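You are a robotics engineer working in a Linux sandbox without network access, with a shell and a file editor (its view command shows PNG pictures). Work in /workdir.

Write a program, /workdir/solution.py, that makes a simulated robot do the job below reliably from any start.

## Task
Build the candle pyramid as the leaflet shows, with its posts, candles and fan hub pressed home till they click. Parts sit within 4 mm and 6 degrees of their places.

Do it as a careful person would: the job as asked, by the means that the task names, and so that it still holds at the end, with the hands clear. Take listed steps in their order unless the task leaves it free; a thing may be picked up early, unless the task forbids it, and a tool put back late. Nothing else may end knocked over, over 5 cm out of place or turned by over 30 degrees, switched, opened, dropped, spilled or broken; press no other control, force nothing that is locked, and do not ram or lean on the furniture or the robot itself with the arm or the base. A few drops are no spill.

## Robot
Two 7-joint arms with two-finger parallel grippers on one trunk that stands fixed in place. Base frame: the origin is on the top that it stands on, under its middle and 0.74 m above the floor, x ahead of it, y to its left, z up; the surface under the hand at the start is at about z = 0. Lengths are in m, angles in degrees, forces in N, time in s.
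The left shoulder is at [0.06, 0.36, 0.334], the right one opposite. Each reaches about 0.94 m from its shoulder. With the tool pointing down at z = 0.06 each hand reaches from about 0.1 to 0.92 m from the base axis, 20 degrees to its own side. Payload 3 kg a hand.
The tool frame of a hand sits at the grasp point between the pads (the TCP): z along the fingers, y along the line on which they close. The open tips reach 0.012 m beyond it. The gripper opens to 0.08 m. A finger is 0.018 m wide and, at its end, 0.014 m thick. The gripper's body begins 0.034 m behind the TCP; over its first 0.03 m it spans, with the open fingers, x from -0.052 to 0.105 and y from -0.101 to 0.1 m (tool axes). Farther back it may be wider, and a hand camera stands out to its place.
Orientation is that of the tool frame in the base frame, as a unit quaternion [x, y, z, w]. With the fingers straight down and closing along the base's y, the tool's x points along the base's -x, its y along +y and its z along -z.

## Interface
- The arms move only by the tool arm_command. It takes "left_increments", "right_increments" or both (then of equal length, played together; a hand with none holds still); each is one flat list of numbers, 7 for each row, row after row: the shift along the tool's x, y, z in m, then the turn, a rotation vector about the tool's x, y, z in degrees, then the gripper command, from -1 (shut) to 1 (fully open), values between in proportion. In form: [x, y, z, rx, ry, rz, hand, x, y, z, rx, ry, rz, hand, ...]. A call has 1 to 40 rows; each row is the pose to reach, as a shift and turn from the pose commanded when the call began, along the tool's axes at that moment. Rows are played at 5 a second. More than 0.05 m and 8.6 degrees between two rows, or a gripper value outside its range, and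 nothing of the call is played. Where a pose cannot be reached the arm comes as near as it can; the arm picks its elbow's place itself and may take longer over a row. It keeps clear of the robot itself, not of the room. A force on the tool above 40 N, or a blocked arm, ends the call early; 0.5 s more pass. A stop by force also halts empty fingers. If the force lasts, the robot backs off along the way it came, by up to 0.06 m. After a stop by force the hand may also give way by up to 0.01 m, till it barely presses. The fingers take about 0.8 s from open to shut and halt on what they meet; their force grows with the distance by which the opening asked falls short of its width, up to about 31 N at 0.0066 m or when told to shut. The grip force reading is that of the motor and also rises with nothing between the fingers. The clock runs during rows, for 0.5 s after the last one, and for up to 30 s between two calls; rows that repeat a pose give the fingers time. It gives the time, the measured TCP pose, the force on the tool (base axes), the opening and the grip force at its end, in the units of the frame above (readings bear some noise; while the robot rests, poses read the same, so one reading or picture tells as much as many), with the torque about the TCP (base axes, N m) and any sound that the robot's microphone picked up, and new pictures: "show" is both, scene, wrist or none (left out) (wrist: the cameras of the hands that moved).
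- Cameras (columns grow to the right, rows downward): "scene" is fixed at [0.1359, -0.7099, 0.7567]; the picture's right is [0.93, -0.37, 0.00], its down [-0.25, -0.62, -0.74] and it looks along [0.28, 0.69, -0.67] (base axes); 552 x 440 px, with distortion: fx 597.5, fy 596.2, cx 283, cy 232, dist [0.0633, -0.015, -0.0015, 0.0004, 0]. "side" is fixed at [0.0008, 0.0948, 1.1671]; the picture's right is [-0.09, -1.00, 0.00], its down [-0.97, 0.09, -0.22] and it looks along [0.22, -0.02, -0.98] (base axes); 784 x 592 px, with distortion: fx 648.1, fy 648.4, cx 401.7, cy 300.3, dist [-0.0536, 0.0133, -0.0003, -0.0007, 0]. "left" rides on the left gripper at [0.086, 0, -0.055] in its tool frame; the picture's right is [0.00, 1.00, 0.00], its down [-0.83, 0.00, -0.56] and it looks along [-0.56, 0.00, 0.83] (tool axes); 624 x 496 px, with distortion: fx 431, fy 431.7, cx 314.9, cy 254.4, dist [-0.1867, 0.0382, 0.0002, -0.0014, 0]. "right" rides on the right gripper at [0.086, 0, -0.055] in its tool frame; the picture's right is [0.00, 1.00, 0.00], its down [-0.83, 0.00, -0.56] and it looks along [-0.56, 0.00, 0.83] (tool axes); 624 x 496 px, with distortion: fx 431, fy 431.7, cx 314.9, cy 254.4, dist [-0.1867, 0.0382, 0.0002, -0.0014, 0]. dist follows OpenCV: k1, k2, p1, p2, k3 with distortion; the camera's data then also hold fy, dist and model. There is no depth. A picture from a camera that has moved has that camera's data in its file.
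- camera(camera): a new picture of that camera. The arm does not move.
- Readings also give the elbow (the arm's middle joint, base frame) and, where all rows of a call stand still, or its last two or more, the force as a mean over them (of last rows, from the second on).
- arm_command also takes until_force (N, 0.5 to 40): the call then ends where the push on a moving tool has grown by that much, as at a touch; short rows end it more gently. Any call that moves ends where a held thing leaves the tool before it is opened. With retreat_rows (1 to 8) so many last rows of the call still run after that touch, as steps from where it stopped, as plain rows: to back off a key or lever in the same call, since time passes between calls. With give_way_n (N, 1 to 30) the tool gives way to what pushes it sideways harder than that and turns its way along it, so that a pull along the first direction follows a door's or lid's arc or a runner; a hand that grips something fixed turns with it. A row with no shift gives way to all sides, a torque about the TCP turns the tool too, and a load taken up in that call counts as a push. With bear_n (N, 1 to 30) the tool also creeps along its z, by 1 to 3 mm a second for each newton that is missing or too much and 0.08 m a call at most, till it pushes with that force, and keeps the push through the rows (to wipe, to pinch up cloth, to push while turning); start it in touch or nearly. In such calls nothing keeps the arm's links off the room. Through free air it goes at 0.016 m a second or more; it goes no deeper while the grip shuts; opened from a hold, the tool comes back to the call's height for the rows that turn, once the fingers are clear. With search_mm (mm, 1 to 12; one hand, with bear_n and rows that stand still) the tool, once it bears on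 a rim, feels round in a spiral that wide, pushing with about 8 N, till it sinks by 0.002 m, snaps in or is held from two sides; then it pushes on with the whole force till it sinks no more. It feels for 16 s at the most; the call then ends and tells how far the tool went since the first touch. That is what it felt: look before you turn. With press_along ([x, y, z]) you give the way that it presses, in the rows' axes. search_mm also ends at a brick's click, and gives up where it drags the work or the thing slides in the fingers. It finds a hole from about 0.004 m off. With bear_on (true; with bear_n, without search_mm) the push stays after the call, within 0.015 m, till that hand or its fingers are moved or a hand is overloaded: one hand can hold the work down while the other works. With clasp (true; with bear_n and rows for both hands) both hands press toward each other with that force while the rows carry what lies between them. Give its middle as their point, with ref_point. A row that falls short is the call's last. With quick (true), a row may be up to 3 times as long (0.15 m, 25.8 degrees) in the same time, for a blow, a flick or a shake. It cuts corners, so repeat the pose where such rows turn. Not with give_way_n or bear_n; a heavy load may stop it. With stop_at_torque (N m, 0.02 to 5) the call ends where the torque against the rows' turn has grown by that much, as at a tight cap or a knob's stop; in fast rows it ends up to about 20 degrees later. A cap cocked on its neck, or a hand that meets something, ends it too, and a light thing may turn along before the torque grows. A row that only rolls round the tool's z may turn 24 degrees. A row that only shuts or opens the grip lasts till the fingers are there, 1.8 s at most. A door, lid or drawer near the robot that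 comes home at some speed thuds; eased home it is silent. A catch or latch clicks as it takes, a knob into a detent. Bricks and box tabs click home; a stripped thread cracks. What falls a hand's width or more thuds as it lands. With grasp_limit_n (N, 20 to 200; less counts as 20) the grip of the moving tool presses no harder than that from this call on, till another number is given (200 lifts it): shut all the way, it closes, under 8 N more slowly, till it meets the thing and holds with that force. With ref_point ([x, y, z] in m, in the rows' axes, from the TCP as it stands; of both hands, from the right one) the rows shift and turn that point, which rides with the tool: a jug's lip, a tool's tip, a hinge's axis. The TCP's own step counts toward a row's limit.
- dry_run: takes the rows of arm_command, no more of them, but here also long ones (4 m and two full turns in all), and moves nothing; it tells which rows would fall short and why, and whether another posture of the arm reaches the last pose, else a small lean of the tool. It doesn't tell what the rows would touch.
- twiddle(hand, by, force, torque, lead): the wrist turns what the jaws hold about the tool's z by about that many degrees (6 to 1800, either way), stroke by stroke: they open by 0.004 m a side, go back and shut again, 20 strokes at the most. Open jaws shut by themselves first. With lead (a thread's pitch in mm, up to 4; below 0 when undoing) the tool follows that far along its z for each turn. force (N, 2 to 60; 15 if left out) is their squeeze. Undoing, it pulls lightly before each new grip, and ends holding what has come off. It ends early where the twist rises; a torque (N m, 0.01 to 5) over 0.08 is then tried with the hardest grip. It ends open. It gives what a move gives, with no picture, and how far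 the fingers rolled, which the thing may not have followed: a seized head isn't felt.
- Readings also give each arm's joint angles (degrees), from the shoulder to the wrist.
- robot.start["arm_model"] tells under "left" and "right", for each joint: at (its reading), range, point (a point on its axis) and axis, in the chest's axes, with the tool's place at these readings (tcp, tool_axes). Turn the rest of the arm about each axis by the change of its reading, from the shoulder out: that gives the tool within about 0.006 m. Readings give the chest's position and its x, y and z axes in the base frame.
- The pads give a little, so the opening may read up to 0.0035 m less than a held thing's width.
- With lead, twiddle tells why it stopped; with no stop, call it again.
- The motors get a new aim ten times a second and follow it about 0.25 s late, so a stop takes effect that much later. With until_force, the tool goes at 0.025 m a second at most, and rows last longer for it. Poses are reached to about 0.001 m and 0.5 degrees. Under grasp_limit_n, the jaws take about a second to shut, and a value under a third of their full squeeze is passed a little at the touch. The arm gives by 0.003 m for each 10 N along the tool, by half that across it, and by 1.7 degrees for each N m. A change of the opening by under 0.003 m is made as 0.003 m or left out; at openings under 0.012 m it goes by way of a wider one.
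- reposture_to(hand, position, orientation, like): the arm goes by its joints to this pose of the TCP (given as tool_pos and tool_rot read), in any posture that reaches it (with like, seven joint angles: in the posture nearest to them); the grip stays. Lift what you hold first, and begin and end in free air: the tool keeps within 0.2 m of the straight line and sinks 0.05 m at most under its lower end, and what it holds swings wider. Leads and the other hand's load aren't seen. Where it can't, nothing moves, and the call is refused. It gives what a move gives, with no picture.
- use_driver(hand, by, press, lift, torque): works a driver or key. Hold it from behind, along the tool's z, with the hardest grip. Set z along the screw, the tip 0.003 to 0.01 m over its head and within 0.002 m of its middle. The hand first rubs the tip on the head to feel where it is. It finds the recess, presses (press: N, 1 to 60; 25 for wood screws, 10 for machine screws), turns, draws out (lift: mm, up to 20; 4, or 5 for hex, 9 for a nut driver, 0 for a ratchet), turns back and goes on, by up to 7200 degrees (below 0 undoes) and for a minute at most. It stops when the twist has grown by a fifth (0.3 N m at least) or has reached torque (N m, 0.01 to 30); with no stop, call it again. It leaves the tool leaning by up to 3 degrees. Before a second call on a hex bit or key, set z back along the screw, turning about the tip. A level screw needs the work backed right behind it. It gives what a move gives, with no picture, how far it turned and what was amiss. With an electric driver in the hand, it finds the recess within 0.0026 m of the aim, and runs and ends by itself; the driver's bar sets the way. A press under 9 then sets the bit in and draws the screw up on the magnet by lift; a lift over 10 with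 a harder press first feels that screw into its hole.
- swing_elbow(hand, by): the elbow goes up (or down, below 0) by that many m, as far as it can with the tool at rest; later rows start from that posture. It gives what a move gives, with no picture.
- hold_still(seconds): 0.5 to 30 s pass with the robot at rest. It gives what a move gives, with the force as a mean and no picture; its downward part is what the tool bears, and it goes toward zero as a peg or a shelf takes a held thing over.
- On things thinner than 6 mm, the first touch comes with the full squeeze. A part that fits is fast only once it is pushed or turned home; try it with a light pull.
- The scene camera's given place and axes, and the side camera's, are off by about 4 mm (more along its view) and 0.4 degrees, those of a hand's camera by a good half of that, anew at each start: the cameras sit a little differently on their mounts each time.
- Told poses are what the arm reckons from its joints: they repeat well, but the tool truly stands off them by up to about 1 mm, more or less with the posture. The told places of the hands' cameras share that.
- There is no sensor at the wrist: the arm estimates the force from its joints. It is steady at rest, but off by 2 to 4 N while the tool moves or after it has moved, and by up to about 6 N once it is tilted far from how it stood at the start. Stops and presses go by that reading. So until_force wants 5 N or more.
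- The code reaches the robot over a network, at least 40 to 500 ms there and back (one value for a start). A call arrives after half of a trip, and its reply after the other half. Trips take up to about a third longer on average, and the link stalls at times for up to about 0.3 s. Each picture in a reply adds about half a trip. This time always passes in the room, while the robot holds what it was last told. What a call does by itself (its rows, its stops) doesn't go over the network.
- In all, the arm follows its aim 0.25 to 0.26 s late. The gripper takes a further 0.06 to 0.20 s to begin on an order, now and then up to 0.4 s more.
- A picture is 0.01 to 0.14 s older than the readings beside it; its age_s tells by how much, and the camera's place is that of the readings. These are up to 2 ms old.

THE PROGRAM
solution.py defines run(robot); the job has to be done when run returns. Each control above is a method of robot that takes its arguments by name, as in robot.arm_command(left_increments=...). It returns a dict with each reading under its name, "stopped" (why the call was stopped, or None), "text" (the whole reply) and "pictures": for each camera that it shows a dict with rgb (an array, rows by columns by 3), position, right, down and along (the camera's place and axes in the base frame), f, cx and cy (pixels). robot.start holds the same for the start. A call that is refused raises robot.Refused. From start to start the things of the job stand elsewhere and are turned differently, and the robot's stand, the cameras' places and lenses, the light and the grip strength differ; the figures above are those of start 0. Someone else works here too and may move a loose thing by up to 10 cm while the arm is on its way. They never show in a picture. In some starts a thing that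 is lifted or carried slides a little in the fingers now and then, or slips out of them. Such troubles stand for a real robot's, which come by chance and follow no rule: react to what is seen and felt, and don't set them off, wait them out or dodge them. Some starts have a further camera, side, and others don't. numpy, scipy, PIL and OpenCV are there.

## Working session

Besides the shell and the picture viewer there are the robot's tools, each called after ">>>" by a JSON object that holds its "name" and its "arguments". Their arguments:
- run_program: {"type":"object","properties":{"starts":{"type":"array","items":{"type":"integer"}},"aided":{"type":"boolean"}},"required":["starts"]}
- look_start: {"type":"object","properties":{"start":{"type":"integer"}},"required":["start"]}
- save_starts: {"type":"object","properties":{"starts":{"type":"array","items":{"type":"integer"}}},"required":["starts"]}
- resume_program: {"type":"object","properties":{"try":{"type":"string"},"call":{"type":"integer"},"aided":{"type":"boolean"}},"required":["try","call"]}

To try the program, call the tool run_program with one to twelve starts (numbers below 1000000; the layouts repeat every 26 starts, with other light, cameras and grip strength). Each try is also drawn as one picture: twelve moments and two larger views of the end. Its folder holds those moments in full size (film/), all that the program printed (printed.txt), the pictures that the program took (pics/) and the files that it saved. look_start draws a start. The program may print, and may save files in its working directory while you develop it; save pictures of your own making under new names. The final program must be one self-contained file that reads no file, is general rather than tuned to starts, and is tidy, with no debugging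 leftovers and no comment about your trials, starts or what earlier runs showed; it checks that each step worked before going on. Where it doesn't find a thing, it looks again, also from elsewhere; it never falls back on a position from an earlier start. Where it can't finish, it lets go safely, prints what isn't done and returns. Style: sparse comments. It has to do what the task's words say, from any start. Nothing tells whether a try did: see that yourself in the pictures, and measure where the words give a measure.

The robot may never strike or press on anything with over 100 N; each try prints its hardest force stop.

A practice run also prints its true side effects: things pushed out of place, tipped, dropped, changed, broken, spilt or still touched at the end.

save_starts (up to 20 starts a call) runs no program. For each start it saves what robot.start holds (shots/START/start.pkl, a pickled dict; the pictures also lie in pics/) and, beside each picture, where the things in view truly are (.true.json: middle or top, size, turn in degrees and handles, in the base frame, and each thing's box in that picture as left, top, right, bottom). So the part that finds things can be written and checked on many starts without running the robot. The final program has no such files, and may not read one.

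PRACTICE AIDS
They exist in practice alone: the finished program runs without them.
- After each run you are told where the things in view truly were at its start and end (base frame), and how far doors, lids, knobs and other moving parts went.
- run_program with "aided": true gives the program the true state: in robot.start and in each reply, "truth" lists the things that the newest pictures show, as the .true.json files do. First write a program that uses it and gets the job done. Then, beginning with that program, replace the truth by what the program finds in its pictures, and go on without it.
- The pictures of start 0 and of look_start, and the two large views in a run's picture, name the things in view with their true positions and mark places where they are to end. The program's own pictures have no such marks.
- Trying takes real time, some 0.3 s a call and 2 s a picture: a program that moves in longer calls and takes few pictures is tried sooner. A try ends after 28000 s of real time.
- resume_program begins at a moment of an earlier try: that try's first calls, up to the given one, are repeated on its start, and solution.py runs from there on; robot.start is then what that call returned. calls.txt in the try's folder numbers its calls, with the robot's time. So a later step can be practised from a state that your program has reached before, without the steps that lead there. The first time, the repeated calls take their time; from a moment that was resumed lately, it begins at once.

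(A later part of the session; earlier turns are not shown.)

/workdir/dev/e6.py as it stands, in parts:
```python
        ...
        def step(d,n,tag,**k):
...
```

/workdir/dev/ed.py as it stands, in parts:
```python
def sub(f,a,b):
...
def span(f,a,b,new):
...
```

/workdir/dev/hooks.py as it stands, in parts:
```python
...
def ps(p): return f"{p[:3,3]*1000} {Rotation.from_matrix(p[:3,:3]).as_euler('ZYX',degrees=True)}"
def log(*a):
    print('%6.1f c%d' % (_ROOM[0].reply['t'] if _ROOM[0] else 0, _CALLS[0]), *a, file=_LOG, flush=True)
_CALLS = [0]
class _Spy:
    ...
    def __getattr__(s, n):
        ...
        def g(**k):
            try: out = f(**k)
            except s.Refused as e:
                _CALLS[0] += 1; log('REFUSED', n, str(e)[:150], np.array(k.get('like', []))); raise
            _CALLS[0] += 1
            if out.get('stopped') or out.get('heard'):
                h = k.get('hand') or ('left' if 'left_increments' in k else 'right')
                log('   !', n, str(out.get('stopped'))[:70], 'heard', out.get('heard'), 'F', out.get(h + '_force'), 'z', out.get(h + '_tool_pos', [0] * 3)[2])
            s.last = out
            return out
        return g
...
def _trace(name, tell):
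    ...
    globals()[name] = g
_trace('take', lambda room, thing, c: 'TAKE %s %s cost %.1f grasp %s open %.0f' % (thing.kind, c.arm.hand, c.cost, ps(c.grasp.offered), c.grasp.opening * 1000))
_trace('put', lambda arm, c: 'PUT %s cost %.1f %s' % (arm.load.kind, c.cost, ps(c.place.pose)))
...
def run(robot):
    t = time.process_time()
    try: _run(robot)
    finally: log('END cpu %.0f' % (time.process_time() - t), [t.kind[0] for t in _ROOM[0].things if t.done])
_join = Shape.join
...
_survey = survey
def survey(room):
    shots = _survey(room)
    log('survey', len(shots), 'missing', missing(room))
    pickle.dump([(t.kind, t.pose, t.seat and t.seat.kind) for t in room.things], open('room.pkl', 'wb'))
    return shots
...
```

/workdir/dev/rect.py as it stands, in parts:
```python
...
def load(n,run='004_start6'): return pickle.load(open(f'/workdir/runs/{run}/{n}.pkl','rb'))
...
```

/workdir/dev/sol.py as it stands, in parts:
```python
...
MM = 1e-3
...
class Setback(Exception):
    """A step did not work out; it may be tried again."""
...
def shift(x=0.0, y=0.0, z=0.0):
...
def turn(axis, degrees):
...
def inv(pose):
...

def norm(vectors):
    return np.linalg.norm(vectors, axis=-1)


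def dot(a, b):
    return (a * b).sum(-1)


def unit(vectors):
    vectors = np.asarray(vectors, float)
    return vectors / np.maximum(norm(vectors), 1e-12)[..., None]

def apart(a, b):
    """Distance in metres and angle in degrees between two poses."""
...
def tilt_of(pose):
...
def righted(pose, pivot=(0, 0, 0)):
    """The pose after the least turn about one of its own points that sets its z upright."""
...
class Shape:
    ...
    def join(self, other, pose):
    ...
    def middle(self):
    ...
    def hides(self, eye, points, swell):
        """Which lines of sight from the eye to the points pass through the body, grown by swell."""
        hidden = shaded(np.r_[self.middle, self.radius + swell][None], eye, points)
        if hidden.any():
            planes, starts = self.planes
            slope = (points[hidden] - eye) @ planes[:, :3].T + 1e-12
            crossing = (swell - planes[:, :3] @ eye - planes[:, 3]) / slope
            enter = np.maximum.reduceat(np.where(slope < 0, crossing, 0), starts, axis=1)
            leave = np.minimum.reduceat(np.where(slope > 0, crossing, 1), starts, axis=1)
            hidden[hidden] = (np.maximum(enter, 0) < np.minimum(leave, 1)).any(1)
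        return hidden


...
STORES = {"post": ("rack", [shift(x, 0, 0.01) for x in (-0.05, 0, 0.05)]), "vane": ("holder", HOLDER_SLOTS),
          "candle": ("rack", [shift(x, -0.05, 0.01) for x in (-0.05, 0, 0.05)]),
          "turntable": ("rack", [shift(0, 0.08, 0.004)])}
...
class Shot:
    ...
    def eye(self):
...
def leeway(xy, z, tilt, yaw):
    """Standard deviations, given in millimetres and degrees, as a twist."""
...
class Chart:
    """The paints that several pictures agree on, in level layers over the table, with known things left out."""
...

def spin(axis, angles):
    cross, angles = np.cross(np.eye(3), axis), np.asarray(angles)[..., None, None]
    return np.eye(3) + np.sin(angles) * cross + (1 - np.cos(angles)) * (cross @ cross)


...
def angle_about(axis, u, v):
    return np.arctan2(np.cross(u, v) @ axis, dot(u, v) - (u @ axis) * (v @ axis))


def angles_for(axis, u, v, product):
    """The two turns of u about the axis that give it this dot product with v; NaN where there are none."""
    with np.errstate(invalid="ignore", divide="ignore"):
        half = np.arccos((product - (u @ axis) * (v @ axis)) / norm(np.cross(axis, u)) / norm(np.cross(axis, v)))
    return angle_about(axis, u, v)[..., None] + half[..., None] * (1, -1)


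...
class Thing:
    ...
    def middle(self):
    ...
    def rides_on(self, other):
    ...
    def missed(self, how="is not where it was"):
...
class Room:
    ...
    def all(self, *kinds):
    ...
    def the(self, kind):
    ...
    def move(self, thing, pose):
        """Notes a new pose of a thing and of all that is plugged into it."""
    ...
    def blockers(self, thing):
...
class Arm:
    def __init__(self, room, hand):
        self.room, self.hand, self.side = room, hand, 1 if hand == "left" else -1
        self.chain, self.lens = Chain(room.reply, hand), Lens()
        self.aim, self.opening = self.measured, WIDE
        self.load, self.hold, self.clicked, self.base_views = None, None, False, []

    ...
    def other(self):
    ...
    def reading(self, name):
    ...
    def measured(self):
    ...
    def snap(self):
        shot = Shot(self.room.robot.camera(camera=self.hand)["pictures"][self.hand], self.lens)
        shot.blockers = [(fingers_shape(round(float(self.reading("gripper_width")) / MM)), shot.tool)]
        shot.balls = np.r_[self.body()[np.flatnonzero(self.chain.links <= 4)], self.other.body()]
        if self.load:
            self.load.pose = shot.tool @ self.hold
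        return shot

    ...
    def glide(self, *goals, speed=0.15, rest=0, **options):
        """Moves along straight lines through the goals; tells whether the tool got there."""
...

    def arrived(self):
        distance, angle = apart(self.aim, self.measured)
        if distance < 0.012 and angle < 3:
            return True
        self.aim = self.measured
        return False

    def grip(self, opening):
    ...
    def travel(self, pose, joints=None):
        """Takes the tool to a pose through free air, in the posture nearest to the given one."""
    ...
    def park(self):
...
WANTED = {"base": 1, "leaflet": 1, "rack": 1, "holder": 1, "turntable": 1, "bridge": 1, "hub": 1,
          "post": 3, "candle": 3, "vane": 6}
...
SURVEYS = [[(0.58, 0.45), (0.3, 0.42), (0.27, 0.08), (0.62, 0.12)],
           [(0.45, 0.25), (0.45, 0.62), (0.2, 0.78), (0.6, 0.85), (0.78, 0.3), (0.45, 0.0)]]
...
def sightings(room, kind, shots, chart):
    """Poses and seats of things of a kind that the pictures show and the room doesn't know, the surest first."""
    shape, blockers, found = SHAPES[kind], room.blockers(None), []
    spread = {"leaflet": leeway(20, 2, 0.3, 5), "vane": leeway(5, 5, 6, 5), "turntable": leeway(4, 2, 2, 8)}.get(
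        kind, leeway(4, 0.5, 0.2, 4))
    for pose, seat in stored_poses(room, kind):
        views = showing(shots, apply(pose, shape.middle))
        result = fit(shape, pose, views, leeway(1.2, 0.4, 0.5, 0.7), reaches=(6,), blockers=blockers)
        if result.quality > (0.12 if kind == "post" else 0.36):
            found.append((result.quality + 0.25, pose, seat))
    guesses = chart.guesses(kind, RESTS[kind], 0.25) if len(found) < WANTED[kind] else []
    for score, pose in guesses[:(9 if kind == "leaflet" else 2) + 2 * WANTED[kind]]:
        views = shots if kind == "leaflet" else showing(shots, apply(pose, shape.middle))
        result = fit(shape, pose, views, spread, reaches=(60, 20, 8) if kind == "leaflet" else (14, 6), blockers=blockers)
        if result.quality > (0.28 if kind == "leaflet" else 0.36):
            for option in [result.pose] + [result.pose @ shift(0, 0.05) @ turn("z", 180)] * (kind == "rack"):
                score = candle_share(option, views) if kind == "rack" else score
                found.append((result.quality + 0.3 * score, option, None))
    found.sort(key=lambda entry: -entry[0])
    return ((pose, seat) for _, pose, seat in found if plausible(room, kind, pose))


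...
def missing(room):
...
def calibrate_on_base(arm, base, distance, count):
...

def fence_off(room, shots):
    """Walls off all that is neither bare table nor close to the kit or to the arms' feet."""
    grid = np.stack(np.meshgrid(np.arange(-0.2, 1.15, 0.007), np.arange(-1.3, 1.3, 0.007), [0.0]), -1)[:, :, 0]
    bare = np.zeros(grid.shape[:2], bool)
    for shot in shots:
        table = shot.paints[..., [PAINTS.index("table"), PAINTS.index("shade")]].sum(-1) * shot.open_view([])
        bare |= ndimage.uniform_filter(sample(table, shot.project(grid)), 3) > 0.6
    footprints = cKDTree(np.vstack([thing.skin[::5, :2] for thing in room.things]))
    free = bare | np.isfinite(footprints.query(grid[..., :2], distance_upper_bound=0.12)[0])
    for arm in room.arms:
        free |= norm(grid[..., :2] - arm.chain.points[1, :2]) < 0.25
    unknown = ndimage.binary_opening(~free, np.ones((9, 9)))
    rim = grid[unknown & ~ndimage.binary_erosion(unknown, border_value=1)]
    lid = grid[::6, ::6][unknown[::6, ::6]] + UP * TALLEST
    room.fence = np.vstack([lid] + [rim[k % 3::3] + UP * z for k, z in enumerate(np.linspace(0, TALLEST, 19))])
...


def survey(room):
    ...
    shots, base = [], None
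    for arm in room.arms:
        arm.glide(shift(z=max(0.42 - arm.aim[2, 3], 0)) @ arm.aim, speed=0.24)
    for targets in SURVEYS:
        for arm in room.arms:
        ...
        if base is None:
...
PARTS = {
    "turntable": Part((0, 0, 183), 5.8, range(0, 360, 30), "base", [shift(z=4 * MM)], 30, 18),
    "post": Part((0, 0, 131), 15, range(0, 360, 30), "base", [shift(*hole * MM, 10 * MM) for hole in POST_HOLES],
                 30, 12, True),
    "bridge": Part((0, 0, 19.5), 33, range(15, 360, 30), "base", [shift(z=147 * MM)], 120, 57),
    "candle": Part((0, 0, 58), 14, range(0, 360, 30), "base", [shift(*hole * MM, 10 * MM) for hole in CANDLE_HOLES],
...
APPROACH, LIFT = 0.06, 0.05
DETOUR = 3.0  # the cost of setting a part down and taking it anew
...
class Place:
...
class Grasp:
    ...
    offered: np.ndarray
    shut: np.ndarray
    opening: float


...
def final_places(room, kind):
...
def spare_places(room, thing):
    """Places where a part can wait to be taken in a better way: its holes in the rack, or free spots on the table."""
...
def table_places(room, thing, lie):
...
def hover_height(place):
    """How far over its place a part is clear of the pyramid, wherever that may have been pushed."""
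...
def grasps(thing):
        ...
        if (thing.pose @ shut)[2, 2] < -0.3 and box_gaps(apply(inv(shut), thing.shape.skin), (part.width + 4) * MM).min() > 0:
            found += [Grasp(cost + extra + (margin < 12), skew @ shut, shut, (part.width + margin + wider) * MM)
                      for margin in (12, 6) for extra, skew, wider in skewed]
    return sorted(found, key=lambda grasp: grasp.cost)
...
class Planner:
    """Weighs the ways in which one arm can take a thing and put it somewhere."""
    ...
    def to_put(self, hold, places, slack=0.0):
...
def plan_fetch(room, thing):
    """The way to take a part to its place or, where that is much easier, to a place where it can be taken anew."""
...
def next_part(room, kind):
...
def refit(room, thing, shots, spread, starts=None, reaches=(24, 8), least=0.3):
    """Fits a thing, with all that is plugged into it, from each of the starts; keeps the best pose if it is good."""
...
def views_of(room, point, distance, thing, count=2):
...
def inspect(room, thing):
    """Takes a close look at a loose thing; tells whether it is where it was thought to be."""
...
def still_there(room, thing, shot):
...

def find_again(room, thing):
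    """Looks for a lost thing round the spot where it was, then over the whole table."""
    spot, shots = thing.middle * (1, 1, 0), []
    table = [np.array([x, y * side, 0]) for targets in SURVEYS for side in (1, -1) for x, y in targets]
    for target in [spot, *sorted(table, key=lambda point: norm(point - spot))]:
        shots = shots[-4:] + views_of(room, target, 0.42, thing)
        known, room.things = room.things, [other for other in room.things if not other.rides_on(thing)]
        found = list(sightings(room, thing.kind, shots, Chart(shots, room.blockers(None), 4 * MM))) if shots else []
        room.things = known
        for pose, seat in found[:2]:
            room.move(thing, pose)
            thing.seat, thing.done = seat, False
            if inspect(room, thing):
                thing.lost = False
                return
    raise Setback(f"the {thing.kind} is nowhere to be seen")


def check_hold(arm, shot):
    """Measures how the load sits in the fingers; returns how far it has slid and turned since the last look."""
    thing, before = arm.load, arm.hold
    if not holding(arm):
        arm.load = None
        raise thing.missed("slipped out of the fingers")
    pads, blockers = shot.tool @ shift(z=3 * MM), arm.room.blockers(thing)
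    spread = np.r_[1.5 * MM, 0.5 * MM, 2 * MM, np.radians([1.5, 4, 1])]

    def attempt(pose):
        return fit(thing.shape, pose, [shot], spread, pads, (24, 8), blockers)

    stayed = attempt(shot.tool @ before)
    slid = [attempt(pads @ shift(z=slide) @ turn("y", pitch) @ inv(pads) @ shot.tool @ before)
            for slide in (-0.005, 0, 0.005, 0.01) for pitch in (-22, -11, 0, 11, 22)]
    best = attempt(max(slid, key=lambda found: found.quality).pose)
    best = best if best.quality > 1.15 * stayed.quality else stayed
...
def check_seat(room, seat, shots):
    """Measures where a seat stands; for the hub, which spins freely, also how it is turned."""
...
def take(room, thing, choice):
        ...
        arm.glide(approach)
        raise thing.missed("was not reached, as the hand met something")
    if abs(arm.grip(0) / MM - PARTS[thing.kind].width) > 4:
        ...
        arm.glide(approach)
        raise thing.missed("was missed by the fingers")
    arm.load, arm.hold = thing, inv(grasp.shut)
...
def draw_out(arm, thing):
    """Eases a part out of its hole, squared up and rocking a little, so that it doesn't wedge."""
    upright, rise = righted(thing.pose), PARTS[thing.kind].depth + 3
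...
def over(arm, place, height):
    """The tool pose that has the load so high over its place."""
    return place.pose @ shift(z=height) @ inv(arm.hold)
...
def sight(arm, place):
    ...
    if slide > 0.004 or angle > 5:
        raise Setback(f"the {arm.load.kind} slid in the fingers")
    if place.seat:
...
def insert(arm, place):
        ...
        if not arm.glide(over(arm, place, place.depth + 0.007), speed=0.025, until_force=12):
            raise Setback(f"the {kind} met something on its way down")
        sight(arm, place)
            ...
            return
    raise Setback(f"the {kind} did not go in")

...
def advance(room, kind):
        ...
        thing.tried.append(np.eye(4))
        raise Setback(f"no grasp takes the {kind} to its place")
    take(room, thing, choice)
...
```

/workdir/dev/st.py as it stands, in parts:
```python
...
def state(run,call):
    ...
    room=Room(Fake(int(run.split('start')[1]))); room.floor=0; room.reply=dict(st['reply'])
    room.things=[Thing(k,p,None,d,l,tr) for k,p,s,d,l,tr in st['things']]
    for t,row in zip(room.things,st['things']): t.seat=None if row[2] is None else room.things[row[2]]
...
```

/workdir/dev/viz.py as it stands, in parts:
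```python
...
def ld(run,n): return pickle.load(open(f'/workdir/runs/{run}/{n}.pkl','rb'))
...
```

View /workdir/start0/pics/000_side.png

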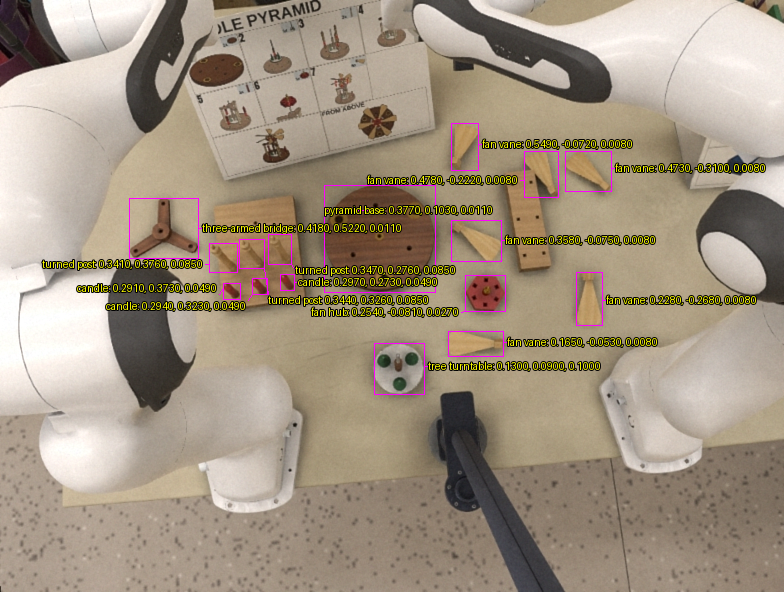

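```bash
cd /workdir && cat dev/viz.py && ls runs | tail -20 && ls shots/12 shots/12/pics && python summ.py 2>/dev/null | head -60
```

```text
import sys; sys.path.insert(0,'/workdir/dev')
from sol import *
import sol,pickle,time
np.set_printoptions(precision=2,suppress=True,linewidth=170)
def ld(run,n): return pickle.load(open(f'/workdir/runs/{run}/{n}.pkl','rb'))
def overlay(shot,items,size=480,pad=12,blockers=(),full=False):
    px=[outline(sh,po,shot,blockers)[1] for sh,po in items]; allp=np.vstack(px)
    if full or not len(allp): c=shot.size/2; r=shot.size[0]/2
    else: lo,hi=allp.min(0),allp.max(0); c=(lo+hi)/2; r=(hi-lo).max()/2+pad
    s=size/2/r; M=np.array([[-s,0,size/2+s*c[0]],[0,-s,size/2+s*c[1]]])
    im=cv2.warpAffine(np.ascontiguousarray(shot.rgb[:,:,::-1]),M,(size,size),flags=cv2.INTER_CUBIC)
    for k,p in enumerate(px):
        for u,v in p@M[:,:2].T+M[:,2]: cv2.circle(im,(int(u*16),int(v*16)),14,[(255,0,0),(0,255,0),(255,255,0),(255,0,255)][k%4],-1,cv2.LINE_AA,4)
    return im
def sheet(ims,c=4,name='m'):
    ims=list(ims)
    c=min(c,len(ims))
    while len(ims)%c: ims.append(ims[0]*0)
    cv2.imwrite(f'/workdir/v/{name}.png',np.vstack([np.hstack(ims[i:i+c]) for i in range(0,len(ims),c)]))
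def ps(p): return f"{p[:3,3]*1000} ypr {Rotation.from_matrix(p[:3,:3]).as_euler('ZYX',degrees=True)}"
def tw(p): t=to_twist(p); return np.r_[t[:3]*1000,np.degrees(t[3:])]
def survey(run):
    L={h:Lens() for h in HANDS}; out=[]
    for d in ld(run,'survey'):
        s=Shot(d,L[d['hand']]); s.balls=d['balls']; s.blockers=[(fingers_shape(round(d['width']*1000)),s.tool)]; s.hand=d['hand']; out.append(s)
    return out
import glob
sys.path.insert(0,'/workdir'); 
import os; os.chdir('/workdir')
from summ import things as _things
NAMES={'pyramid base':'base','tree turntable':'turntable','three-armed bridge':'bridge','fan hub':'hub','turned post':'post','candle':'candle','fan vane':'vane'}
def truth(start): return [(NAMES[t['name']],np.array(t['centre']),t['yaw'],t['tilt']) for t in _things(start%26)]
def surveys(): return [(f.split('/')[-2],int(f.split('start')[1].split('/')[0])) for f in sorted(glob.glob('/workdir/runs/*/survey.pkl'))]
def rundir(run): return sorted(glob.glob(f'/workdir/runs/{run}' if '_' in run else f'/workdir/runs/*_start{run}'))[-1].split('/')[-1]
def shot_of(run,n):
    d=ld(run,'s%03d'%n); d['rgb']=cv2.imdecode(d['rgb'],1)
    s=Shot(d,Lens(d['offset'],d['table'])); s.balls=d['balls']; s.blockers=[(fingers_shape(round(d['width']*1000)),s.tool)]; s.hand=d['hand']; s.n=n; s.truth=d['truth']; s.width=d['width']; s.joints=d.get('joints')
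    return s
def shape_of(name):
    if isinstance(name,str): return SHAPES[name]
    sh=Shape()
    for k,p in name: sh.join(SHAPES[k],p)
    return sh
def fit_of(run,k):
    f=dict(ld(run,'fits')[k]); f['name']=f['shape']; f['shape']=shape_of(f['shape']); f['shots']=[shot_of(run,n) for n in f['shots']]; f['blockers']=[(shape_of(a),b) for a,b in f['blockers']]
    return f
def refit(f,**k):
    a=dict(shape=f['shape'],pose=f['pose'],shots=f['shots'],spread=f['spread'],frame=f['frame'],reaches=f['reaches'],blockers=f['blockers']); a.update(k); return fit(**a)
def label(im,t): cv2.putText(im,t,(4,16),0,.5,(0,0,0),3); cv2.putText(im,t,(4,16),0,.5,(255,255,255),1); return im
010_start35
010_start36
010_start38
010_start42
010_start44
010_start46
010_start49
011_start27
011_start56
012_start27
012_start8
013_start27
013_start8
014_start27
015_start53
015_start54
015_start57
015_start63
015_start68
015_start72
shots/12:
pics
start.pkl

shots/12/pics:
000_left.json
000_left.png
000_left.true.json
000_right.json
000_right.png
000_right.true.json
000_scene.json
000_scene.png
000_scene.true.json
000_side.json
000_side.png
000_side.true.json
0 S B37,10/-88 T13,9,100/0 Br41,52/0 H25,-8/0 P34,32/[] V16,-5 22,-26 35,-7 47,-31 47,-22 54,-7 [] 16
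1 S B39,5/-91 T21,18,100/0 Br44,53/0 H16,2/0 P37,30/[] V20,-28 29,-20 35,-13 43,-33 46,-13 54,-30 [] 16
2 S B38,0/-90 T46,25,90/27 Br35,37/0 H22,-18/0 P28,19/[] V16,-6 34,-36 38,-21(30/2) 45,-21(30/2) 46,-34(20/29) 54,-24 [] 16
3 S B40,1/-97 T21,26,100/0 Br42,48/0 H15,3/0 P38,25/[] V18,-18 23,-33 30,-20 33,-36 48,-33 54,-19 [] 16
4 S B44,7/90 T75,-9,100/0 Br53,-40/0 H71,5/0 P48,-20/[] V29,29 34,40 41,47 45,26 62,40 66,26 [] 16
5 S B48,5/114 T40,-23,104/0 Br31,-41/0 H68,0/0 P47,-21/[] V31,29 37,45 47,35(30/2) 63,37 66,25 69,14 [] 16
6 S B44,5/86 T73,-5,100/0 Br38,-42/0 H63,8/0 P47,-20/[] V25,38 32,26(30/2) 46,28(30/2) 47,45 63,18 64,39 [] 16
7 S B34,0/-86 T33,20,104/0 Br34,42/0 H20,-21/0 P25,20/[] V17,-5 30,-36 38,-33(30/2) 39,-19 52,-37 52,-17 [] 16
8 S B36,3/-6 T45,25,104/0 Br35,46/0 H23,-16/0 P37,24/[] V15,-12 31,-36 31,-21(30/2) 38,-21(30/2) 41,-40 47,-19 [] 16
9 S B59,-7/-170 T46,-28,104/0 Br58,-47/0 H62,14/0 P54,-28/[] V29,19 36,32 45,11 46,28(30/2) 53,28(30/2) 59,29 [] 16
10 S B34,0/-89 T47,24,90/27 Br30,48/0 H15,-22/0 P26,25/[] V14,2 26,-39 27,-26(21/20) 38,-17 51,-42 54,-22 [] 16
11 S B39,1/-2 T43,22,104/0 Br25,41/0 H17,-25/0 P35,23/[] V16,-4 27,-41 38,-17 43,-37(30/2) 50,-17 55,-35 [] 16
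12 S B28,48/92 T33,68,104/0 Br58,92/0 H28,32/0 P25,69/[] V21,19 28,12 36,17(30/2) 49,25(9/150) 52,11 55,23 [] 16
13 S B36,11/-173 T37,36,104/0 Br50,54/0 H18,-24/0 P29,34/[] V19,-7 30,-32 42,-18 46,-6(30/2) 54,-26 60,-10 [] 16
14 S B34,1/-90 T15,19,100/0 Br35,46/0 H17,-15/0 P36,21/[] V24,-32 37,-34(30/2) 40,-16 44,-34(30/2) 52,-40 54,-21 [] 16
15 S B52,2/-13 T48,-21,104/0 Br55,-40/0 H45,41/0 P56,-21/[] V31,31 31,44 39,26(30/2) 49,21 56,46 64,34 [] 16
16 S B36,0/-94 T37,38,90/27 Br30,47/0 H10,-8/0 P24,24/[] V22,-32 24,-18 33,-33 45,-19 48,-42 54,-25 [] 16
17 S B35,0/-89 T34,21,104/0 Br55,39/0 H12,0/0 P27,24/[] V20,-24 29,-34 30,-21 39,-16 51,-39 54,-24 [] 16
18 S B49,-5/90 T51,-38,90/27 Br40,-47/0 H69,-8/0 P63,-26/[] V32,28 34,11 43,32 50,11 62,27 64,11 [] 16
19 S B31,0/4 T28,20,104/0 Br25,39/0 H14,-18/0 P20,20/[] V11,0 19,-42 30,-44 43,-19 48,-41 50,-26 [] 16
20 S B38,-8/82 T48,26,100/0 Br33,29/0 H45,-25/0 P35,12/[] V15,-17 20,-42 28,-30(30/2) 30,-42(30/2) 45,-52 54,-37 [] 16
21 S B38,2/-85 T18,22,100/0 Br36,44/0 H11,-12/0 P34,22/[] V20,-31 28,-35 31,-21(30/2) 38,-21(30/2) 51,-36 52,-17 [] 16
22 S B48,5/85 T61,-12,100/0 Br68,-28/0 H31,26/0 P46,-16/[] V33,37 42,25 45,44 53,40(30/2) 63,3 64,36 [] 16
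23 S B38,0/-92 T39,25,104/0 Br45,44/0 H15,10/0 P31,30/[] V14,-16 17,-25 26,-37(20/24) 37,-16 45,-41 52,-17 [] 16
24 S B36,10/-90 T18,24,100/0 Br46,60/0 H18,6/0 P37,30/[] V18,-12 22,-27 31,-22(30/2) 46,-31 48,-7 54,-19 [] 16
25 S B51,6/87 T47,-15,104/0 Br41,-37/0 H79,12/0 P55,-16/[] V31,34 36,46 41,28(30/2) 54,48 66,31 69,5 [] 16
26 S B37,10/-88 T13,9,100/0 Br41,52/0 H25,-8/0 P34,32/[] V16,-5 22,-26 35,-7 47,-31 47,-22 54,-7 [] 16
27 S B39,5/-91 T21,18,100/0 Br44,53/0 H16,2/0 P37,30/[] V20,-28 29,-20 35,-13 43,-33 46,-13 54,-30 [] 16
28 S B38,0/-90 T46,25,90/27 Br35,37/0 H22,-18/0 P28,19/[] V16,-6 34,-36 38,-21(30/2) 45,-21(30/2) 46,-34(20/29) 54,-24 [] 16
52 S B37,10/-88 T13,9,100/0 Br41,52/0 H25,-8/0 P34,32/[] V16,-5 22,-26 35,-7 47,-31 47,-22 54,-7 [] 16
```

```bash
cd /workdir && cat > src/k_work.py <<'EOF'


# ---------------------------------------------------------------- taking and fitting parts

def seize(arm, thing, grasp):
    """Closes the fingers on a part from just in front of it."""
    tool, approach = thing.pose @ grasp.offered, arm.aim
    arm.glide(tool @ shift(z=-0.035), tool, speed=0.025, until_force=10)
    if apart(arm.measured, tool)[0] > 0.003:
        arm.glide(approach)
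        raise thing.missed("was not reached, as the hand met something")
    if abs(arm.grip(0) - grasp.width) > 0.004:
        arm.grip(grasp.opening)
        arm.glide(approach)
        raise thing.missed("was missed by the fingers")
    arm.load, arm.hold = thing, inv(grasp.shut)


def reach_for(thing, choice):
    arm, grasp = choice.arm, choice.grasp
    thing.tried.append(thing.pose @ grasp.offered)
    arm.other.park()
    arm.grip(grasp.opening)
    arm.travel(thing.pose @ grasp.offered @ shift(z=-APPROACH), choice.joints)
    if not still_there(arm.room, thing, arm.snap()):
        raise (thing.seat or thing).missed()
    seize(arm, thing, grasp)


def take(thing, choice):
    arm = choice.arm
    reach_for(thing, choice)
    top = arm.aim[2, 3] + LIFT
    if thing.seat:
        draw_out(arm, thing)
    arm.rise_to(top)
    check_hold(arm, arm.snap())


def draw_out(arm, thing):
    """Eases a part out of its hole, squared up and rocking a little, so that it doesn't wedge."""
    upright, rise = righted(thing.pose), PARTS[thing.kind].depth + 3
    rocked = [shift(z=height * MM) @ upright @ turn("y", 0.8 * (-1) ** k) @ inv(arm.hold)
              for k, height in enumerate(np.arange(0, rise, 1.5))]
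    thing.seat = None
    arm.glide(*rocked, speed=0.006)


def over(arm, place, height):
    """The tool pose that has the load so high over its place."""
    return shift(z=height) @ place.pose @ inv(arm.hold)


def height_over(arm, place):
    return (arm.measured @ arm.hold - place.pose)[2, 3]


def sight(arm, place):
    shot = arm.snap()
    slide, angle = check_hold(arm, shot)
    if slide > 0.004 or angle > 5:
        raise Setback(f"the {arm.load.kind} slid in the fingers")
    if place.seat:
        check_seat(arm.room, place.seat, [shot])


def insert(arm, place):
    part, kind = PARTS[arm.load.kind], arm.load.kind
    for attempt, (x, y) in enumerate([(0, 0), (0, 0), (1.3, 0), (-1.3, 0), (0, 1.3), (0, -1.3)]):
        if not arm.glide(over(arm, place, place.depth + 0.007), speed=0.025, until_force=12):
            raise Setback(f"the {kind} met something on its way down")
        sight(arm, place)
        arm.clicked, aside = False, shift(*arm.aim[:2, :2] @ (x * MM, y * MM))
        heights = np.linspace(place.depth + 0.005, -0.001, 2 + int(place.depth / 0.008))
        arm.glide(*(aside @ over(arm, place, height) for height in heights), speed=0.01, until_force=9 if attempt else 7)
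        if height_over(arm, place) < (0.007 if part.clicks else 0.0025):
            return
    raise Setback(f"the {kind} did not go in")


def press_home(arm):
    for force in (18, 26, 34):
        if not arm.clicked and arm.glide(shift(z=-0.005 - 0.0005 * force) @ arm.aim, speed=0.008, until_force=force):
            arm.rise_to(arm.measured[2, 3])
    return arm.clicked


def let_go(arm):
    thing, width = arm.load, float(arm.reading("gripper_width"))
    thing.pose, arm.load = arm.measured @ arm.hold, None
    arm.grip(width + (0.004 if thing.kind == "vane" else 0.008))
    clear = arm.aim @ shift(z=-0.025)
    arm.glide(clear, shift(z=0.045) @ clear, speed=0.05)


def put(arm, choice):
    thing, place, room = arm.load, choice.place, arm.room
    final = place.seat is room.the(PARTS[thing.kind].seat)
    thing.tried.append(over(arm, place, 0))
    arm.other.park()
    arm.travel(over(arm, place, hover_height(place)), choice.joints)
    top = arm.aim[2, 3]
    try:
        sight(arm, place)
        arm.glide(over(arm, place, hover_height(place)))
        insert(arm, place)
    except Setback:
        arm.rise_to(top)
        raise
    thing.done = final and (not PARTS[thing.kind].clicks or press_home(arm))
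    let_go(arm)
    thing.pose, thing.seat = place.pose, place.seat
    if place.seat:
        check_fitted(room, thing, [arm.snap()])


def deliver(arm):
    """Takes the load to its place or, if it is badly held for that, to where it can be taken anew."""
    planner = Planner(arm, arm.load)
    choice = planner.to_put(arm.hold, final_places(arm.room, arm.load.kind), 2.5 * MM)
    if choice.cost > arm.budget:
        spare = planner.to_put(arm.hold, spare_places(arm.room, arm.load), 2.5 * MM)
        choice = spare if spare.cost + DETOUR < choice.cost else choice
    put(arm, choice) if choice.arm else lay_down(arm)


def lay_down(arm):
    """Lowers the load onto a free spot of the table just as it is held."""
    thing, places = arm.load, table_places(arm.room, arm.load, arm.aim @ arm.hold)
    for height in (0, 0.005, 0.015, 0.03):
        choice = Planner(arm, thing).to_put(arm.hold, [Place(None, shift(z=height) @ place.slot) for place in places])
        if choice.arm:
            put(arm, choice)
            raise thing.missed("was laid down, since it could not be fitted as it was held")
    raise Setback(f"there is no room to lay the {thing.kind} down")


def fetch(room, kind):
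    thing = next_part(room, kind)
    if thing.seat is None and not inspect(room, thing):
        raise thing.missed()
    choice = plan_fetch(room, thing)
    if not choice.arm:
        thing.tried.append(np.eye(4))
        raise Setback(f"no grasp takes the {kind} to its place")
    choice.arm.budget = choice.cost + 1 if choice.place.seat is room.the(PARTS[kind].seat) else 0
    take(thing, choice)


# ---------------------------------------------------------------- the job

PATIENCE = 10  # setbacks in a row after which the job is given up


def still_to_do(room):
    counts = {kind: WANTED[kind] - sum(thing.done and not thing.lost for thing in room.all(kind)) for kind in PARTS}
    return [kind for kind, count in counts.items() for _ in range(count)]


def advance(room, kind):
    lost = [thing for thing in room.things if thing.lost and (thing.kind == kind or thing.kind not in PARTS)]
    laden = [arm for arm in room.arms if arm.load]
    if lost:
        find_again(room, lost[0])
    elif laden:
        deliver(laden[0])
    else:
        fetch(room, kind)
    if not still_to_do(room):
        review(room)


def build(room):
    setbacks, fewest = 0, np.inf
    while (todo := still_to_do(room)) and setbacks < PATIENCE:
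        if len(todo) < fewest:
            setbacks, fewest = 0, len(todo)
        setbacks += not attempt(advance, room, todo[0])


def attempt(step, *arguments):
    try:
        step(*arguments)
    except Setback as setback:
        print(f"Setback: {setback}.")
        return False
    return True


def run(robot):
    room = Room(robot)
    if attempt(survey, room):
        build(room)
    for arm in room.arms:
        if arm.load:
            attempt(lay_down, arm)
    for arm in room.arms:
        attempt(arm.park)
    todo = still_to_do(room)
    print(f"Not fitted: {', '.join(todo)}." if todo else "The pyramid is built.")
EOF
cd dev && python - <<'EOF'
from ed import *
sub('g_arm.py','''    def arrived(self):''','''    def rise_to(self, height, speed=0.06):
        self.glide(shift(z=height - self.aim[2, 3]) @ self.aim, speed=speed)

    def arrived(self):''')
sub('g_arm.py','''self.load, self.hold, self.clicked, self.base_views = None, None, False, []''','''self.load, self.hold, self.budget, self.clicked, self.base_views = None, None, 0.0, False, []''')
sub('h_survey.py','''arm.glide(shift(z=max(0.42 - arm.aim[2, 3], 0)) @ arm.aim, speed=0.24)''','''arm.rise_to(max(0.42, arm.aim[2, 3]), speed=0.24)''')
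sub('h_survey.py','''    fence_off(room, shots)
    for arm, base in itertools.product(room.arms, room.all("base")):
        arm.other.park()
        base.pose = calibrate_on_base(arm, base.pose, 0.24, 4).pose
    return shots''','''    base = room.the("base")
    if not base:
        raise Setback("the base is nowhere to be seen")
    fence_off(room, shots)
    for arm in room.arms:
        arm.other.park()
        base.pose = calibrate_on_base(arm, base.pose, 0.24, 4).pose
    for kind in PARTS:
        room.things += [Thing(kind, shift(z=-1) @ base.pose, lost=True) for _ in range(WANTED[kind] - len(room.all(kind)))]''')
sub('h_survey.py','''if result.quality > (0.28 if kind == "leaflet" else 0.36):''','''if result.quality > {"leaflet": 0.28, "candle": 0.45}.get(kind, 0.36):''')
sub('i_plan.py','''    shut: np.ndarray
    opening: float''','''    shut: np.ndarray
    width: float
    opening: float''')
sub('i_plan.py','''skew @ shut, shut, (part.width + margin + wider) * MM)
                      for''','''skew @ shut, shut, part.width * MM,
                            (part.width + margin + wider) * MM) for''')
span('j_see.py','def find_again','def check_hold','''def find_again(room, thing):
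    """Looks for a lost thing where it was, then round that spot, then over the whole table."""
    if thing.middle[2] > 0 and inspect(room, thing):
        return note_found(thing)
    spot, shots = thing.middle * (1, 1, 0), []
    table = [np.array([x, y * side, 0]) for targets in SURVEYS for side in (1, -1) for x, y in targets]
    for target in [spot, *sorted(table, key=lambda point: norm(point - spot))]:
        shots = shots[-4:] + views_of(room, target, 0.42, thing)
        known, room.things = room.things, [other for other in room.things if not other.rides_on(thing)]
        found = list(sightings(room, thing.kind, shots, Chart(shots, room.blockers(None), 4 * MM))) if shots else []
        room.things = known
        for pose, thing.seat in found[:2]:
            room.move(thing, pose)
            if inspect(room, thing):
                return note_found(thing)
    raise Setback(f"the {thing.kind} is nowhere to be seen")


def note_found(thing):
    thing.lost, thing.done = False, thing.done and seated(thing)
    if not seated(thing, 0.008):
        thing.seat = None


def seated(thing, tolerance=0.003):
    """Whether a part stands upright in one of its seat's holes."""
    if not thing.seat:
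        return False
    slots = PARTS[thing.kind].slots if thing.seat.kind == PARTS[thing.kind].seat else STORES[thing.kind][1]
    local = inv(thing.seat.pose) @ thing.pose
    return tilt_of(local) < 6 and min(apart(local, slot)[0] for slot in slots) < tolerance


''')
s=open('/workdir/src/j_see.py').read().replace('def attempt(pose)','def fit_from(pose)').replace('= attempt(','= fit_from(').replace('[attempt(','[fit_from(')
s+='''

def check_fitted(room, thing, shots):
    """Makes sure that a part is seen standing in its place."""
    check_seat(room, thing.seat, shots)
    nominal = thing.pose
    if not refit(room, thing, shots, leeway(0.5, 1, 1, 2), least=0.25) or not seated(thing):
        raise thing.missed("is not in its place")
    if thing.kind == "turntable":  # it leans in its bearing until the bridge sets it upright
        thing.pose = nominal


def review(room):
    """Looks at the finished fan, whose vanes only rest in their holes."""
    hub = room.the("hub")
    shots = views_of(room, hub.middle, 0.3, hub)
    for vane in room.all("vane"):
        check_fitted(room, vane, shots)
'''
open('/workdir/src/j_see.py','w').write(s)
sub('e_chain.py','''def spin(axis, angles):
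    cross, angles = np.cross(np.eye(3), axis), np.asarray(angles)[..., None, None]''','''def crossing(axis):
    x, y, z = axis
    return np.array([(0, -z, y), (z, 0, -x), (-y, x, 0)])


def spin(axis, angles):
    cross, angles = crossing(axis), np.asarray(angles)[..., None, None]''')
sub('e_chain.py','np.arctan2(np.cross(u, v) @ axis, ','np.arctan2(dot(u, v @ crossing(axis)), ')
sub('e_chain.py','norm(np.cross(axis, u)) / norm(np.cross(axis, v))','norm(u @ crossing(axis)) / norm(v @ crossing(axis))')
s=open('/workdir/src/a_geom.py').read()
s=s.replace('crossing = (swell','passage = (swell').replace('slope < 0, crossing','slope < 0, passage').replace('slope > 0, crossing','slope > 0, passage')
s=s.replace('''def norm(vectors):
    return np.linalg.norm(vectors, axis=-1)


def dot(a, b):
    return (a * b).sum(-1)
''','''def dot(a, b):
    return np.einsum("...i,...i", a, b)


def norm(vectors):
    return np.sqrt(dot(vectors, vectors))
''')
open('/workdir/src/a_geom.py','w').write(s)
h=open('hooks.py').read()
h=h.replace("lambda room, thing, c: 'TAKE %s %s cost %.1f grasp %s open %.0f' % (thing.kind, c.arm.hand, c.cost, ps(c.grasp.offered), c.grasp.opening * 1000)","lambda thing, c: 'TAKE %s %s cost %.1f grasp %s open %.0f to %s' % (thing.kind, c.arm.hand, c.cost, ps(c.grasp.offered), c.grasp.opening * 1000, c.place and c.place.seat and c.place.seat.kind)")
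h=h.replace("""    shots = _survey(room)
    log('survey', len(shots), 'missing', missing(room))""","""    _survey(room)
    log('survey missing', missing(room), [t.kind for t in room.things if t.lost])
    pickle.dump((room.fence, room.bare), open('fence.pkl', 'wb'))""")
h=h.replace("log('END cpu %.0f'","log('END cpu %.0f'")
h=h.replace("            s.last = out\n","""            for w in ('leant', 'hardest'):
                if w in out.get('text', '') and out['text'][out['text'].index(w):][:90] not in _SEEN: _SEEN.add(out['text'][out['text'].index(w):][:90]); log('   TEXT', out['text'][max(0, out['text'].index(w) - 40):][:160].replace('\\n', ' '))
            s.last = out
""").replace("_CALLS = [0]","_CALLS = [0]; _SEEN = set()")
h+="""_trace('find_again', lambda room, t: 'FIND %s %s' % (t.kind, ps(t.pose)))
"""
open('hooks.py','w').write(h)
s=open('st.py').read().replace("    room.things=[Thing","    if os.path.exists(f'/workdir/runs/{run}/fence.pkl'): room.fence,room.bare=ld(run,'fence')\n    room.things=[Thing")
open('st.py','w').write(s)
EOF
cd /workdir && python build.py dev/hooks.py && python -m pyflakes dev/sol.py 2>/dev/null; cd dev && timeout 500 python t_plan.py 0 9
```

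```text
0 45s  |tu r2.1/15 |po r0.5 r1.5 r2.7/15 |br l0.3 |ca r1.8 r2.2/15 l5.3/-45 |hu l0.4 |va l0.4 r1.1 r1.3 l1.7 l3.2 l4.6/-15
9 22s  |tu r0.1 |po r0.1 r0.3 r1.3 |br r0.1 |ca r0.9 r1.4 r1.7/15 |hu l0.1 |va l0.2 l0.3 l0.5 l0.7 r1.6 l2.5
```

>>> {"name": "run_program", "arguments": {"starts": [78,80,87,88]}}

```text
start 78: the program crashed; ended at 118 s after 50 calls; force stops 0; side effects: none; picture: runs/016_start78/film.png
truly, at the start (base frame, m): pyramid base middle [0.377, 0.103, 0.011], turned -88.0 degrees; tree turntable middle [0.13, 0.09, 0.1], turned -61.0 degrees; three-armed bridge middle [0.418, 0.522, 0.011], turned 29.0 degrees; fan vane middle [0.165, -0.053, 0.008], turned 82.0 degrees; fan vane middle [0.358, -0.075, 0.008], turned -129.0 degrees; fan vane middle [0.478, -0.222, 0.008], turned 15.0 degrees; fan vane middle [0.228, -0.268, 0.008], turned 174.0 degrees; fan vane middle [0.549, -0.072, 0.008], turned -23.0 degrees; fan vane middle [0.473, -0.31, 0.008], turned 36.0 degrees; turned post middle [0.341, 0.376, 0.085], turned -87.0 degrees; turned post middle [0.344, 0.326, 0.085], turned -87.0 degrees; turned post middle [0.347, 0.276, 0.085], turned -87.0 degrees; candle middle [0.291, 0.373, 0.049], turned -87.0 degrees; candle middle [0.294, 0.323, 0.049], turned -87.0 degrees; candle middle [0.297, 0.273, 0.049], turned -87.0 degrees; fan hub middle [0.254, -0.081, 0.027], turned -69.0 degrees
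truly, at the end (base frame, m): pyramid base middle [0.377, 0.103, 0.011], turned -88.0 degrees; tree turntable middle [0.13, 0.09, 0.1], turned -61.0 degrees; three-armed bridge middle [0.418, 0.522, 0.011], turned 29.0 degrees; fan vane middle [0.165, -0.053, 0.008], turned 82.0 degrees; fan vane middle [0.358, -0.075, 0.008], turned -129.0 degrees; fan vane middle [0.478, -0.222, 0.008], turned 15.0 degrees; fan vane middle [0.228, -0.268, 0.008], turned 174.0 degrees; fan vane middle [0.549, -0.072, 0.008], turned -23.0 degrees; fan vane middle [0.473, -0.31, 0.008], turned 36.0 degrees; turned post middle [0.341, 0.376, 0.085], turned -87.0 degrees; turned post middle [0.344, 0.326, 0.085], turned -87.0 degrees; turned post middle [0.347, 0.276, 0.085], turned -87.0 degrees; candle middle [0.291, 0.373, 0.049], turned -87.0 degrees; candle middle [0.294, 0.323, 0.049], turned -87.0 degrees; candle middle [0.297, 0.273, 0.049], turned -87.0 degrees; fan hub middle [0.254, -0.081, 0.027], turned -69.0 degrees
Traceback (most recent call last):
  File "solution.py", line 1810, in run
    try: _run(robot)
         ~~~~^^^^^^^
  File "solution.py", line 1722, in run
    if attempt(survey, room):
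       ~~~~~~~^^^^^^^^^^^^^^
  File "solution.py", line 1713, in attempt
    step(*arguments)
    ~~~~^^^^^^^^^^^^
  File "solution.py", line 1826, in survey
    return shots
           ^^^^^
NameError: name 'shots' is not defined. Did you mean: 'Shot'?

start 80: the program crashed; ended at 125 s after 50 calls; force stops 0; side effects: none; picture: runs/016_start80/film.png
truly, at the start (base frame, m): pyramid base middle [0.387, -0.003, 0.011], turned -90.0 degrees; tree turntable middle [0.463, 0.256, 0.09], turned -92.0 degrees; three-armed bridge middle [0.359, 0.375, 0.011], turned 3.0 degrees; fan vane middle [0.168, -0.061, 0.008], turned -147.0 degrees; fan vane middle [0.385, -0.213, 0.03], turned 90.0 degrees; fan vane middle [0.455, -0.213, 0.03], turned 90.0 degrees; fan vane middle [0.54, -0.247, 0.008], turned 106.0 degrees; fan vane middle [0.345, -0.365, 0.008], turned 68.0 degrees; fan vane middle [0.465, -0.34, 0.02], turned 79.0 degrees; turned post middle [0.281, 0.244, 0.085], turned -89.0 degrees; turned post middle [0.282, 0.194, 0.085], turned -89.0 degrees; turned post middle [0.283, 0.144, 0.085], turned -89.0 degrees; candle middle [0.231, 0.243, 0.049], turned -89.0 degrees; candle middle [0.232, 0.193, 0.049], turned -89.0 degrees; candle middle [0.233, 0.143, 0.049], turned -89.0 degrees; fan hub middle [0.22, -0.186, 0.027], turned -129.0 degrees
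truly, at the end (base frame, m): pyramid base middle [0.387, -0.003, 0.011], turned -90.0 degrees; tree turntable middle [0.463, 0.256, 0.09], turned -92.0 degrees; three-armed bridge middle [0.359, 0.375, 0.011], turned 3.0 degrees; fan vane middle [0.168, -0.061, 0.008], turned -147.0 degrees; fan vane middle [0.385, -0.213, 0.03], turned 90.0 degrees; fan vane middle [0.455, -0.213, 0.03], turned 90.0 degrees; fan vane middle [0.54, -0.247, 0.008], turned 106.0 degrees; fan vane middle [0.345, -0.365, 0.008], turned 68.0 degrees; fan vane middle [0.465, -0.34, 0.02], turned 79.0 degrees; turned post middle [0.281, 0.244, 0.085], turned -89.0 degrees; turned post middle [0.282, 0.194, 0.085], turned -89.0 degrees; turned post middle [0.283, 0.144, 0.085], turned -89.0 degrees; candle middle [0.231, 0.243, 0.049], turned -89.0 degrees; candle middle [0.232, 0.193, 0.049], turned -89.0 degrees; candle middle [0.233, 0.143, 0.049], turned -89.0 degrees; fan hub middle [0.22, -0.186, 0.027], turned -129.0 degrees
Traceback (most recent call last):
  File "solution.py", line 1810, in run
    try: _run(robot)
         ~~~~^^^^^^^
  File "solution.py", line 1722, in run
    if attempt(survey, room):
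       ~~~~~~~^^^^^^^^^^^^^^
  File "solution.py", line 1713, in attempt
    step(*arguments)
    ~~~~^^^^^^^^^^^^
  File "solution.py", line 1826, in survey
    return shots
           ^^^^^
NameError: name 'shots' is not defined. Did you mean: 'Shot'?

start 87: the program crashed; ended at 112 s after 49 calls; force stops 0; side effects: none; picture: runs/016_start87/film.png
truly, at the start (base frame, m): pyramid base middle [0.599, -0.073, 0.011], turned -170.0 degrees; tree turntable middle [0.465, -0.287, 0.104], turned 108.0 degrees; three-armed bridge middle [0.586, -0.471, 0.011], turned 57.0 degrees; fan vane middle [0.598, 0.299, 0.008], turned 94.0 degrees; fan vane middle [0.295, 0.193, 0.008], turned -160.0 degrees; fan vane middle [0.453, 0.119, 0.008], turned 123.0 degrees; fan vane middle [0.535, 0.287, 0.03], turned 90.0 degrees; fan vane middle [0.465, 0.287, 0.03], turned 90.0 degrees; fan vane middle [0.363, 0.323, 0.008], turned -154.0 degrees; turned post middle [0.543, -0.34, 0.085], turned 88.0 degrees; turned post middle [0.545, -0.29, 0.085], turned 88.0 degrees; turned post middle [0.547, -0.24, 0.085], turned 88.0 degrees; candle middle [0.593, -0.341, 0.049], turned 88.0 degrees; candle middle [0.595, -0.292, 0.049], turned 88.0 degrees; candle middle [0.597, -0.242, 0.049], turned 88.0 degrees; fan hub middle [0.623, 0.148, 0.027], turned 64.0 degrees
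truly, at the end (base frame, m): pyramid base middle [0.599, -0.073, 0.011], turned -170.0 degrees; tree turntable middle [0.465, -0.287, 0.104], turned 108.0 degrees; three-armed bridge middle [0.586, -0.471, 0.011], turned 57.0 degrees; fan vane middle [0.598, 0.299, 0.008], turned 94.0 degrees; fan vane middle [0.295, 0.193, 0.008], turned -160.0 degrees; fan vane middle [0.453, 0.119, 0.008], turned 123.0 degrees; fan vane middle [0.535, 0.287, 0.03], turned 90.0 degrees; fan vane middle [0.465, 0.287, 0.03], turned 90.0 degrees; fan vane middle [0.363, 0.323, 0.008], turned -154.0 degrees; turned post middle [0.543, -0.34, 0.085], turned 88.0 degrees; turned post middle [0.545, -0.29, 0.085], turned 88.0 degrees; turned post middle [0.547, -0.24, 0.085], turned 88.0 degrees; candle middle [0.593, -0.341, 0.049], turned 88.0 degrees; candle middle [0.595, -0.292, 0.049], turned 88.0 degrees; candle middle [0.597, -0.242, 0.049], turned 88.0 degrees; fan hub middle [0.623, 0.148, 0.027], turned 64.0 degrees
Traceback (most recent call last):
  File "solution.py", line 1810, in run
    try: _run(robot)
         ~~~~^^^^^^^
  File "solution.py", line 1722, in run
    if attempt(survey, room):
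       ~~~~~~~^^^^^^^^^^^^^^
  File "solution.py", line 1713, in attempt
    step(*arguments)
    ~~~~^^^^^^^^^^^^
  File "solution.py", line 1826, in survey
    return shots
           ^^^^^
NameError: name 'shots' is not defined. Did you mean: 'Shot'?

start 88: the program crashed; ended at 112 s after 50 calls; force stops 0; side effects: none; picture: runs/016_start88/film.png
truly, at the start (base frame, m): pyramid base middle [0.349, 0.006, 0.011], turned -89.0 degrees; tree turntable middle [0.474, 0.249, 0.09], turned -138.0 degrees; three-armed bridge middle [0.305, 0.48, 0.011], turned 25.0 degrees; fan vane middle [0.516, -0.422, 0.008], turned -113.0 degrees; fan vane middle [0.383, -0.171, 0.008], turned 34.0 degrees; fan vane middle [0.54, -0.225, 0.008], turned 146.0 degrees; fan vane middle [0.145, 0.022, 0.008], turned 75.0 degrees; fan vane middle [0.271, -0.265, 0.021], turned -61.0 degrees; fan vane middle [0.266, -0.396, 0.008], turned -155.0 degrees; turned post middle [0.267, 0.309, 0.085], turned -90.0 degrees; turned post middle [0.267, 0.259, 0.085], turned -90.0 degrees; turned post middle [0.267, 0.209, 0.085], turned -90.0 degrees; candle middle [0.217, 0.309, 0.049], turned -90.0 degrees; candle middle [0.217, 0.259, 0.049], turned -90.0 degrees; candle middle [0.217, 0.209, 0.049], turned -90.0 degrees; fan hub middle [0.157, -0.226, 0.027], turned -117.0 degrees
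truly, at the end (base frame, m): pyramid base middle [0.349, 0.006, 0.011], turned -89.0 degrees; tree turntable middle [0.474, 0.249, 0.09], turned -138.0 degrees; three-armed bridge middle [0.305, 0.48, 0.011], turned 25.0 degrees; fan vane middle [0.516, -0.422, 0.008], turned -113.0 degrees; fan vane middle [0.383, -0.171, 0.008], turned 34.0 degrees; fan vane middle [0.54, -0.225, 0.008], turned 146.0 degrees; fan vane middle [0.145, 0.022, 0.008], turned 75.0 degrees; fan vane middle [0.271, -0.265, 0.021], turned -61.0 degrees; fan vane middle [0.266, -0.396, 0.008], turned -155.0 degrees; turned post middle [0.267, 0.309, 0.085], turned -90.0 degrees; turned post middle [0.267, 0.259, 0.085], turned -90.0 degrees; turned post middle [0.267, 0.209, 0.085], turned -90.0 degrees; candle middle [0.217, 0.309, 0.049], turned -90.0 degrees; candle middle [0.217, 0.259, 0.049], turned -90.0 degrees; candle middle [0.217, 0.209, 0.049], turned -90.0 degrees; fan hub middle [0.157, -0.226, 0.027], turned -117.0 degrees
Traceback (most recent call last):
  File "solution.py", line 1810, in run
    try: _run(robot)
         ~~~~^^^^^^^
  File "solution.py", line 1722, in run
    if attempt(survey, room):
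       ~~~~~~~^^^^^^^^^^^^^^
  File "solution.py", line 1713, in attempt
    step(*arguments)
    ~~~~^^^^^^^^^^^^
  File "solution.py", line 1826, in survey
    return shots
           ^^^^^
NameError: name 'shots' is not defined. Did you mean: 'Shot'?
```

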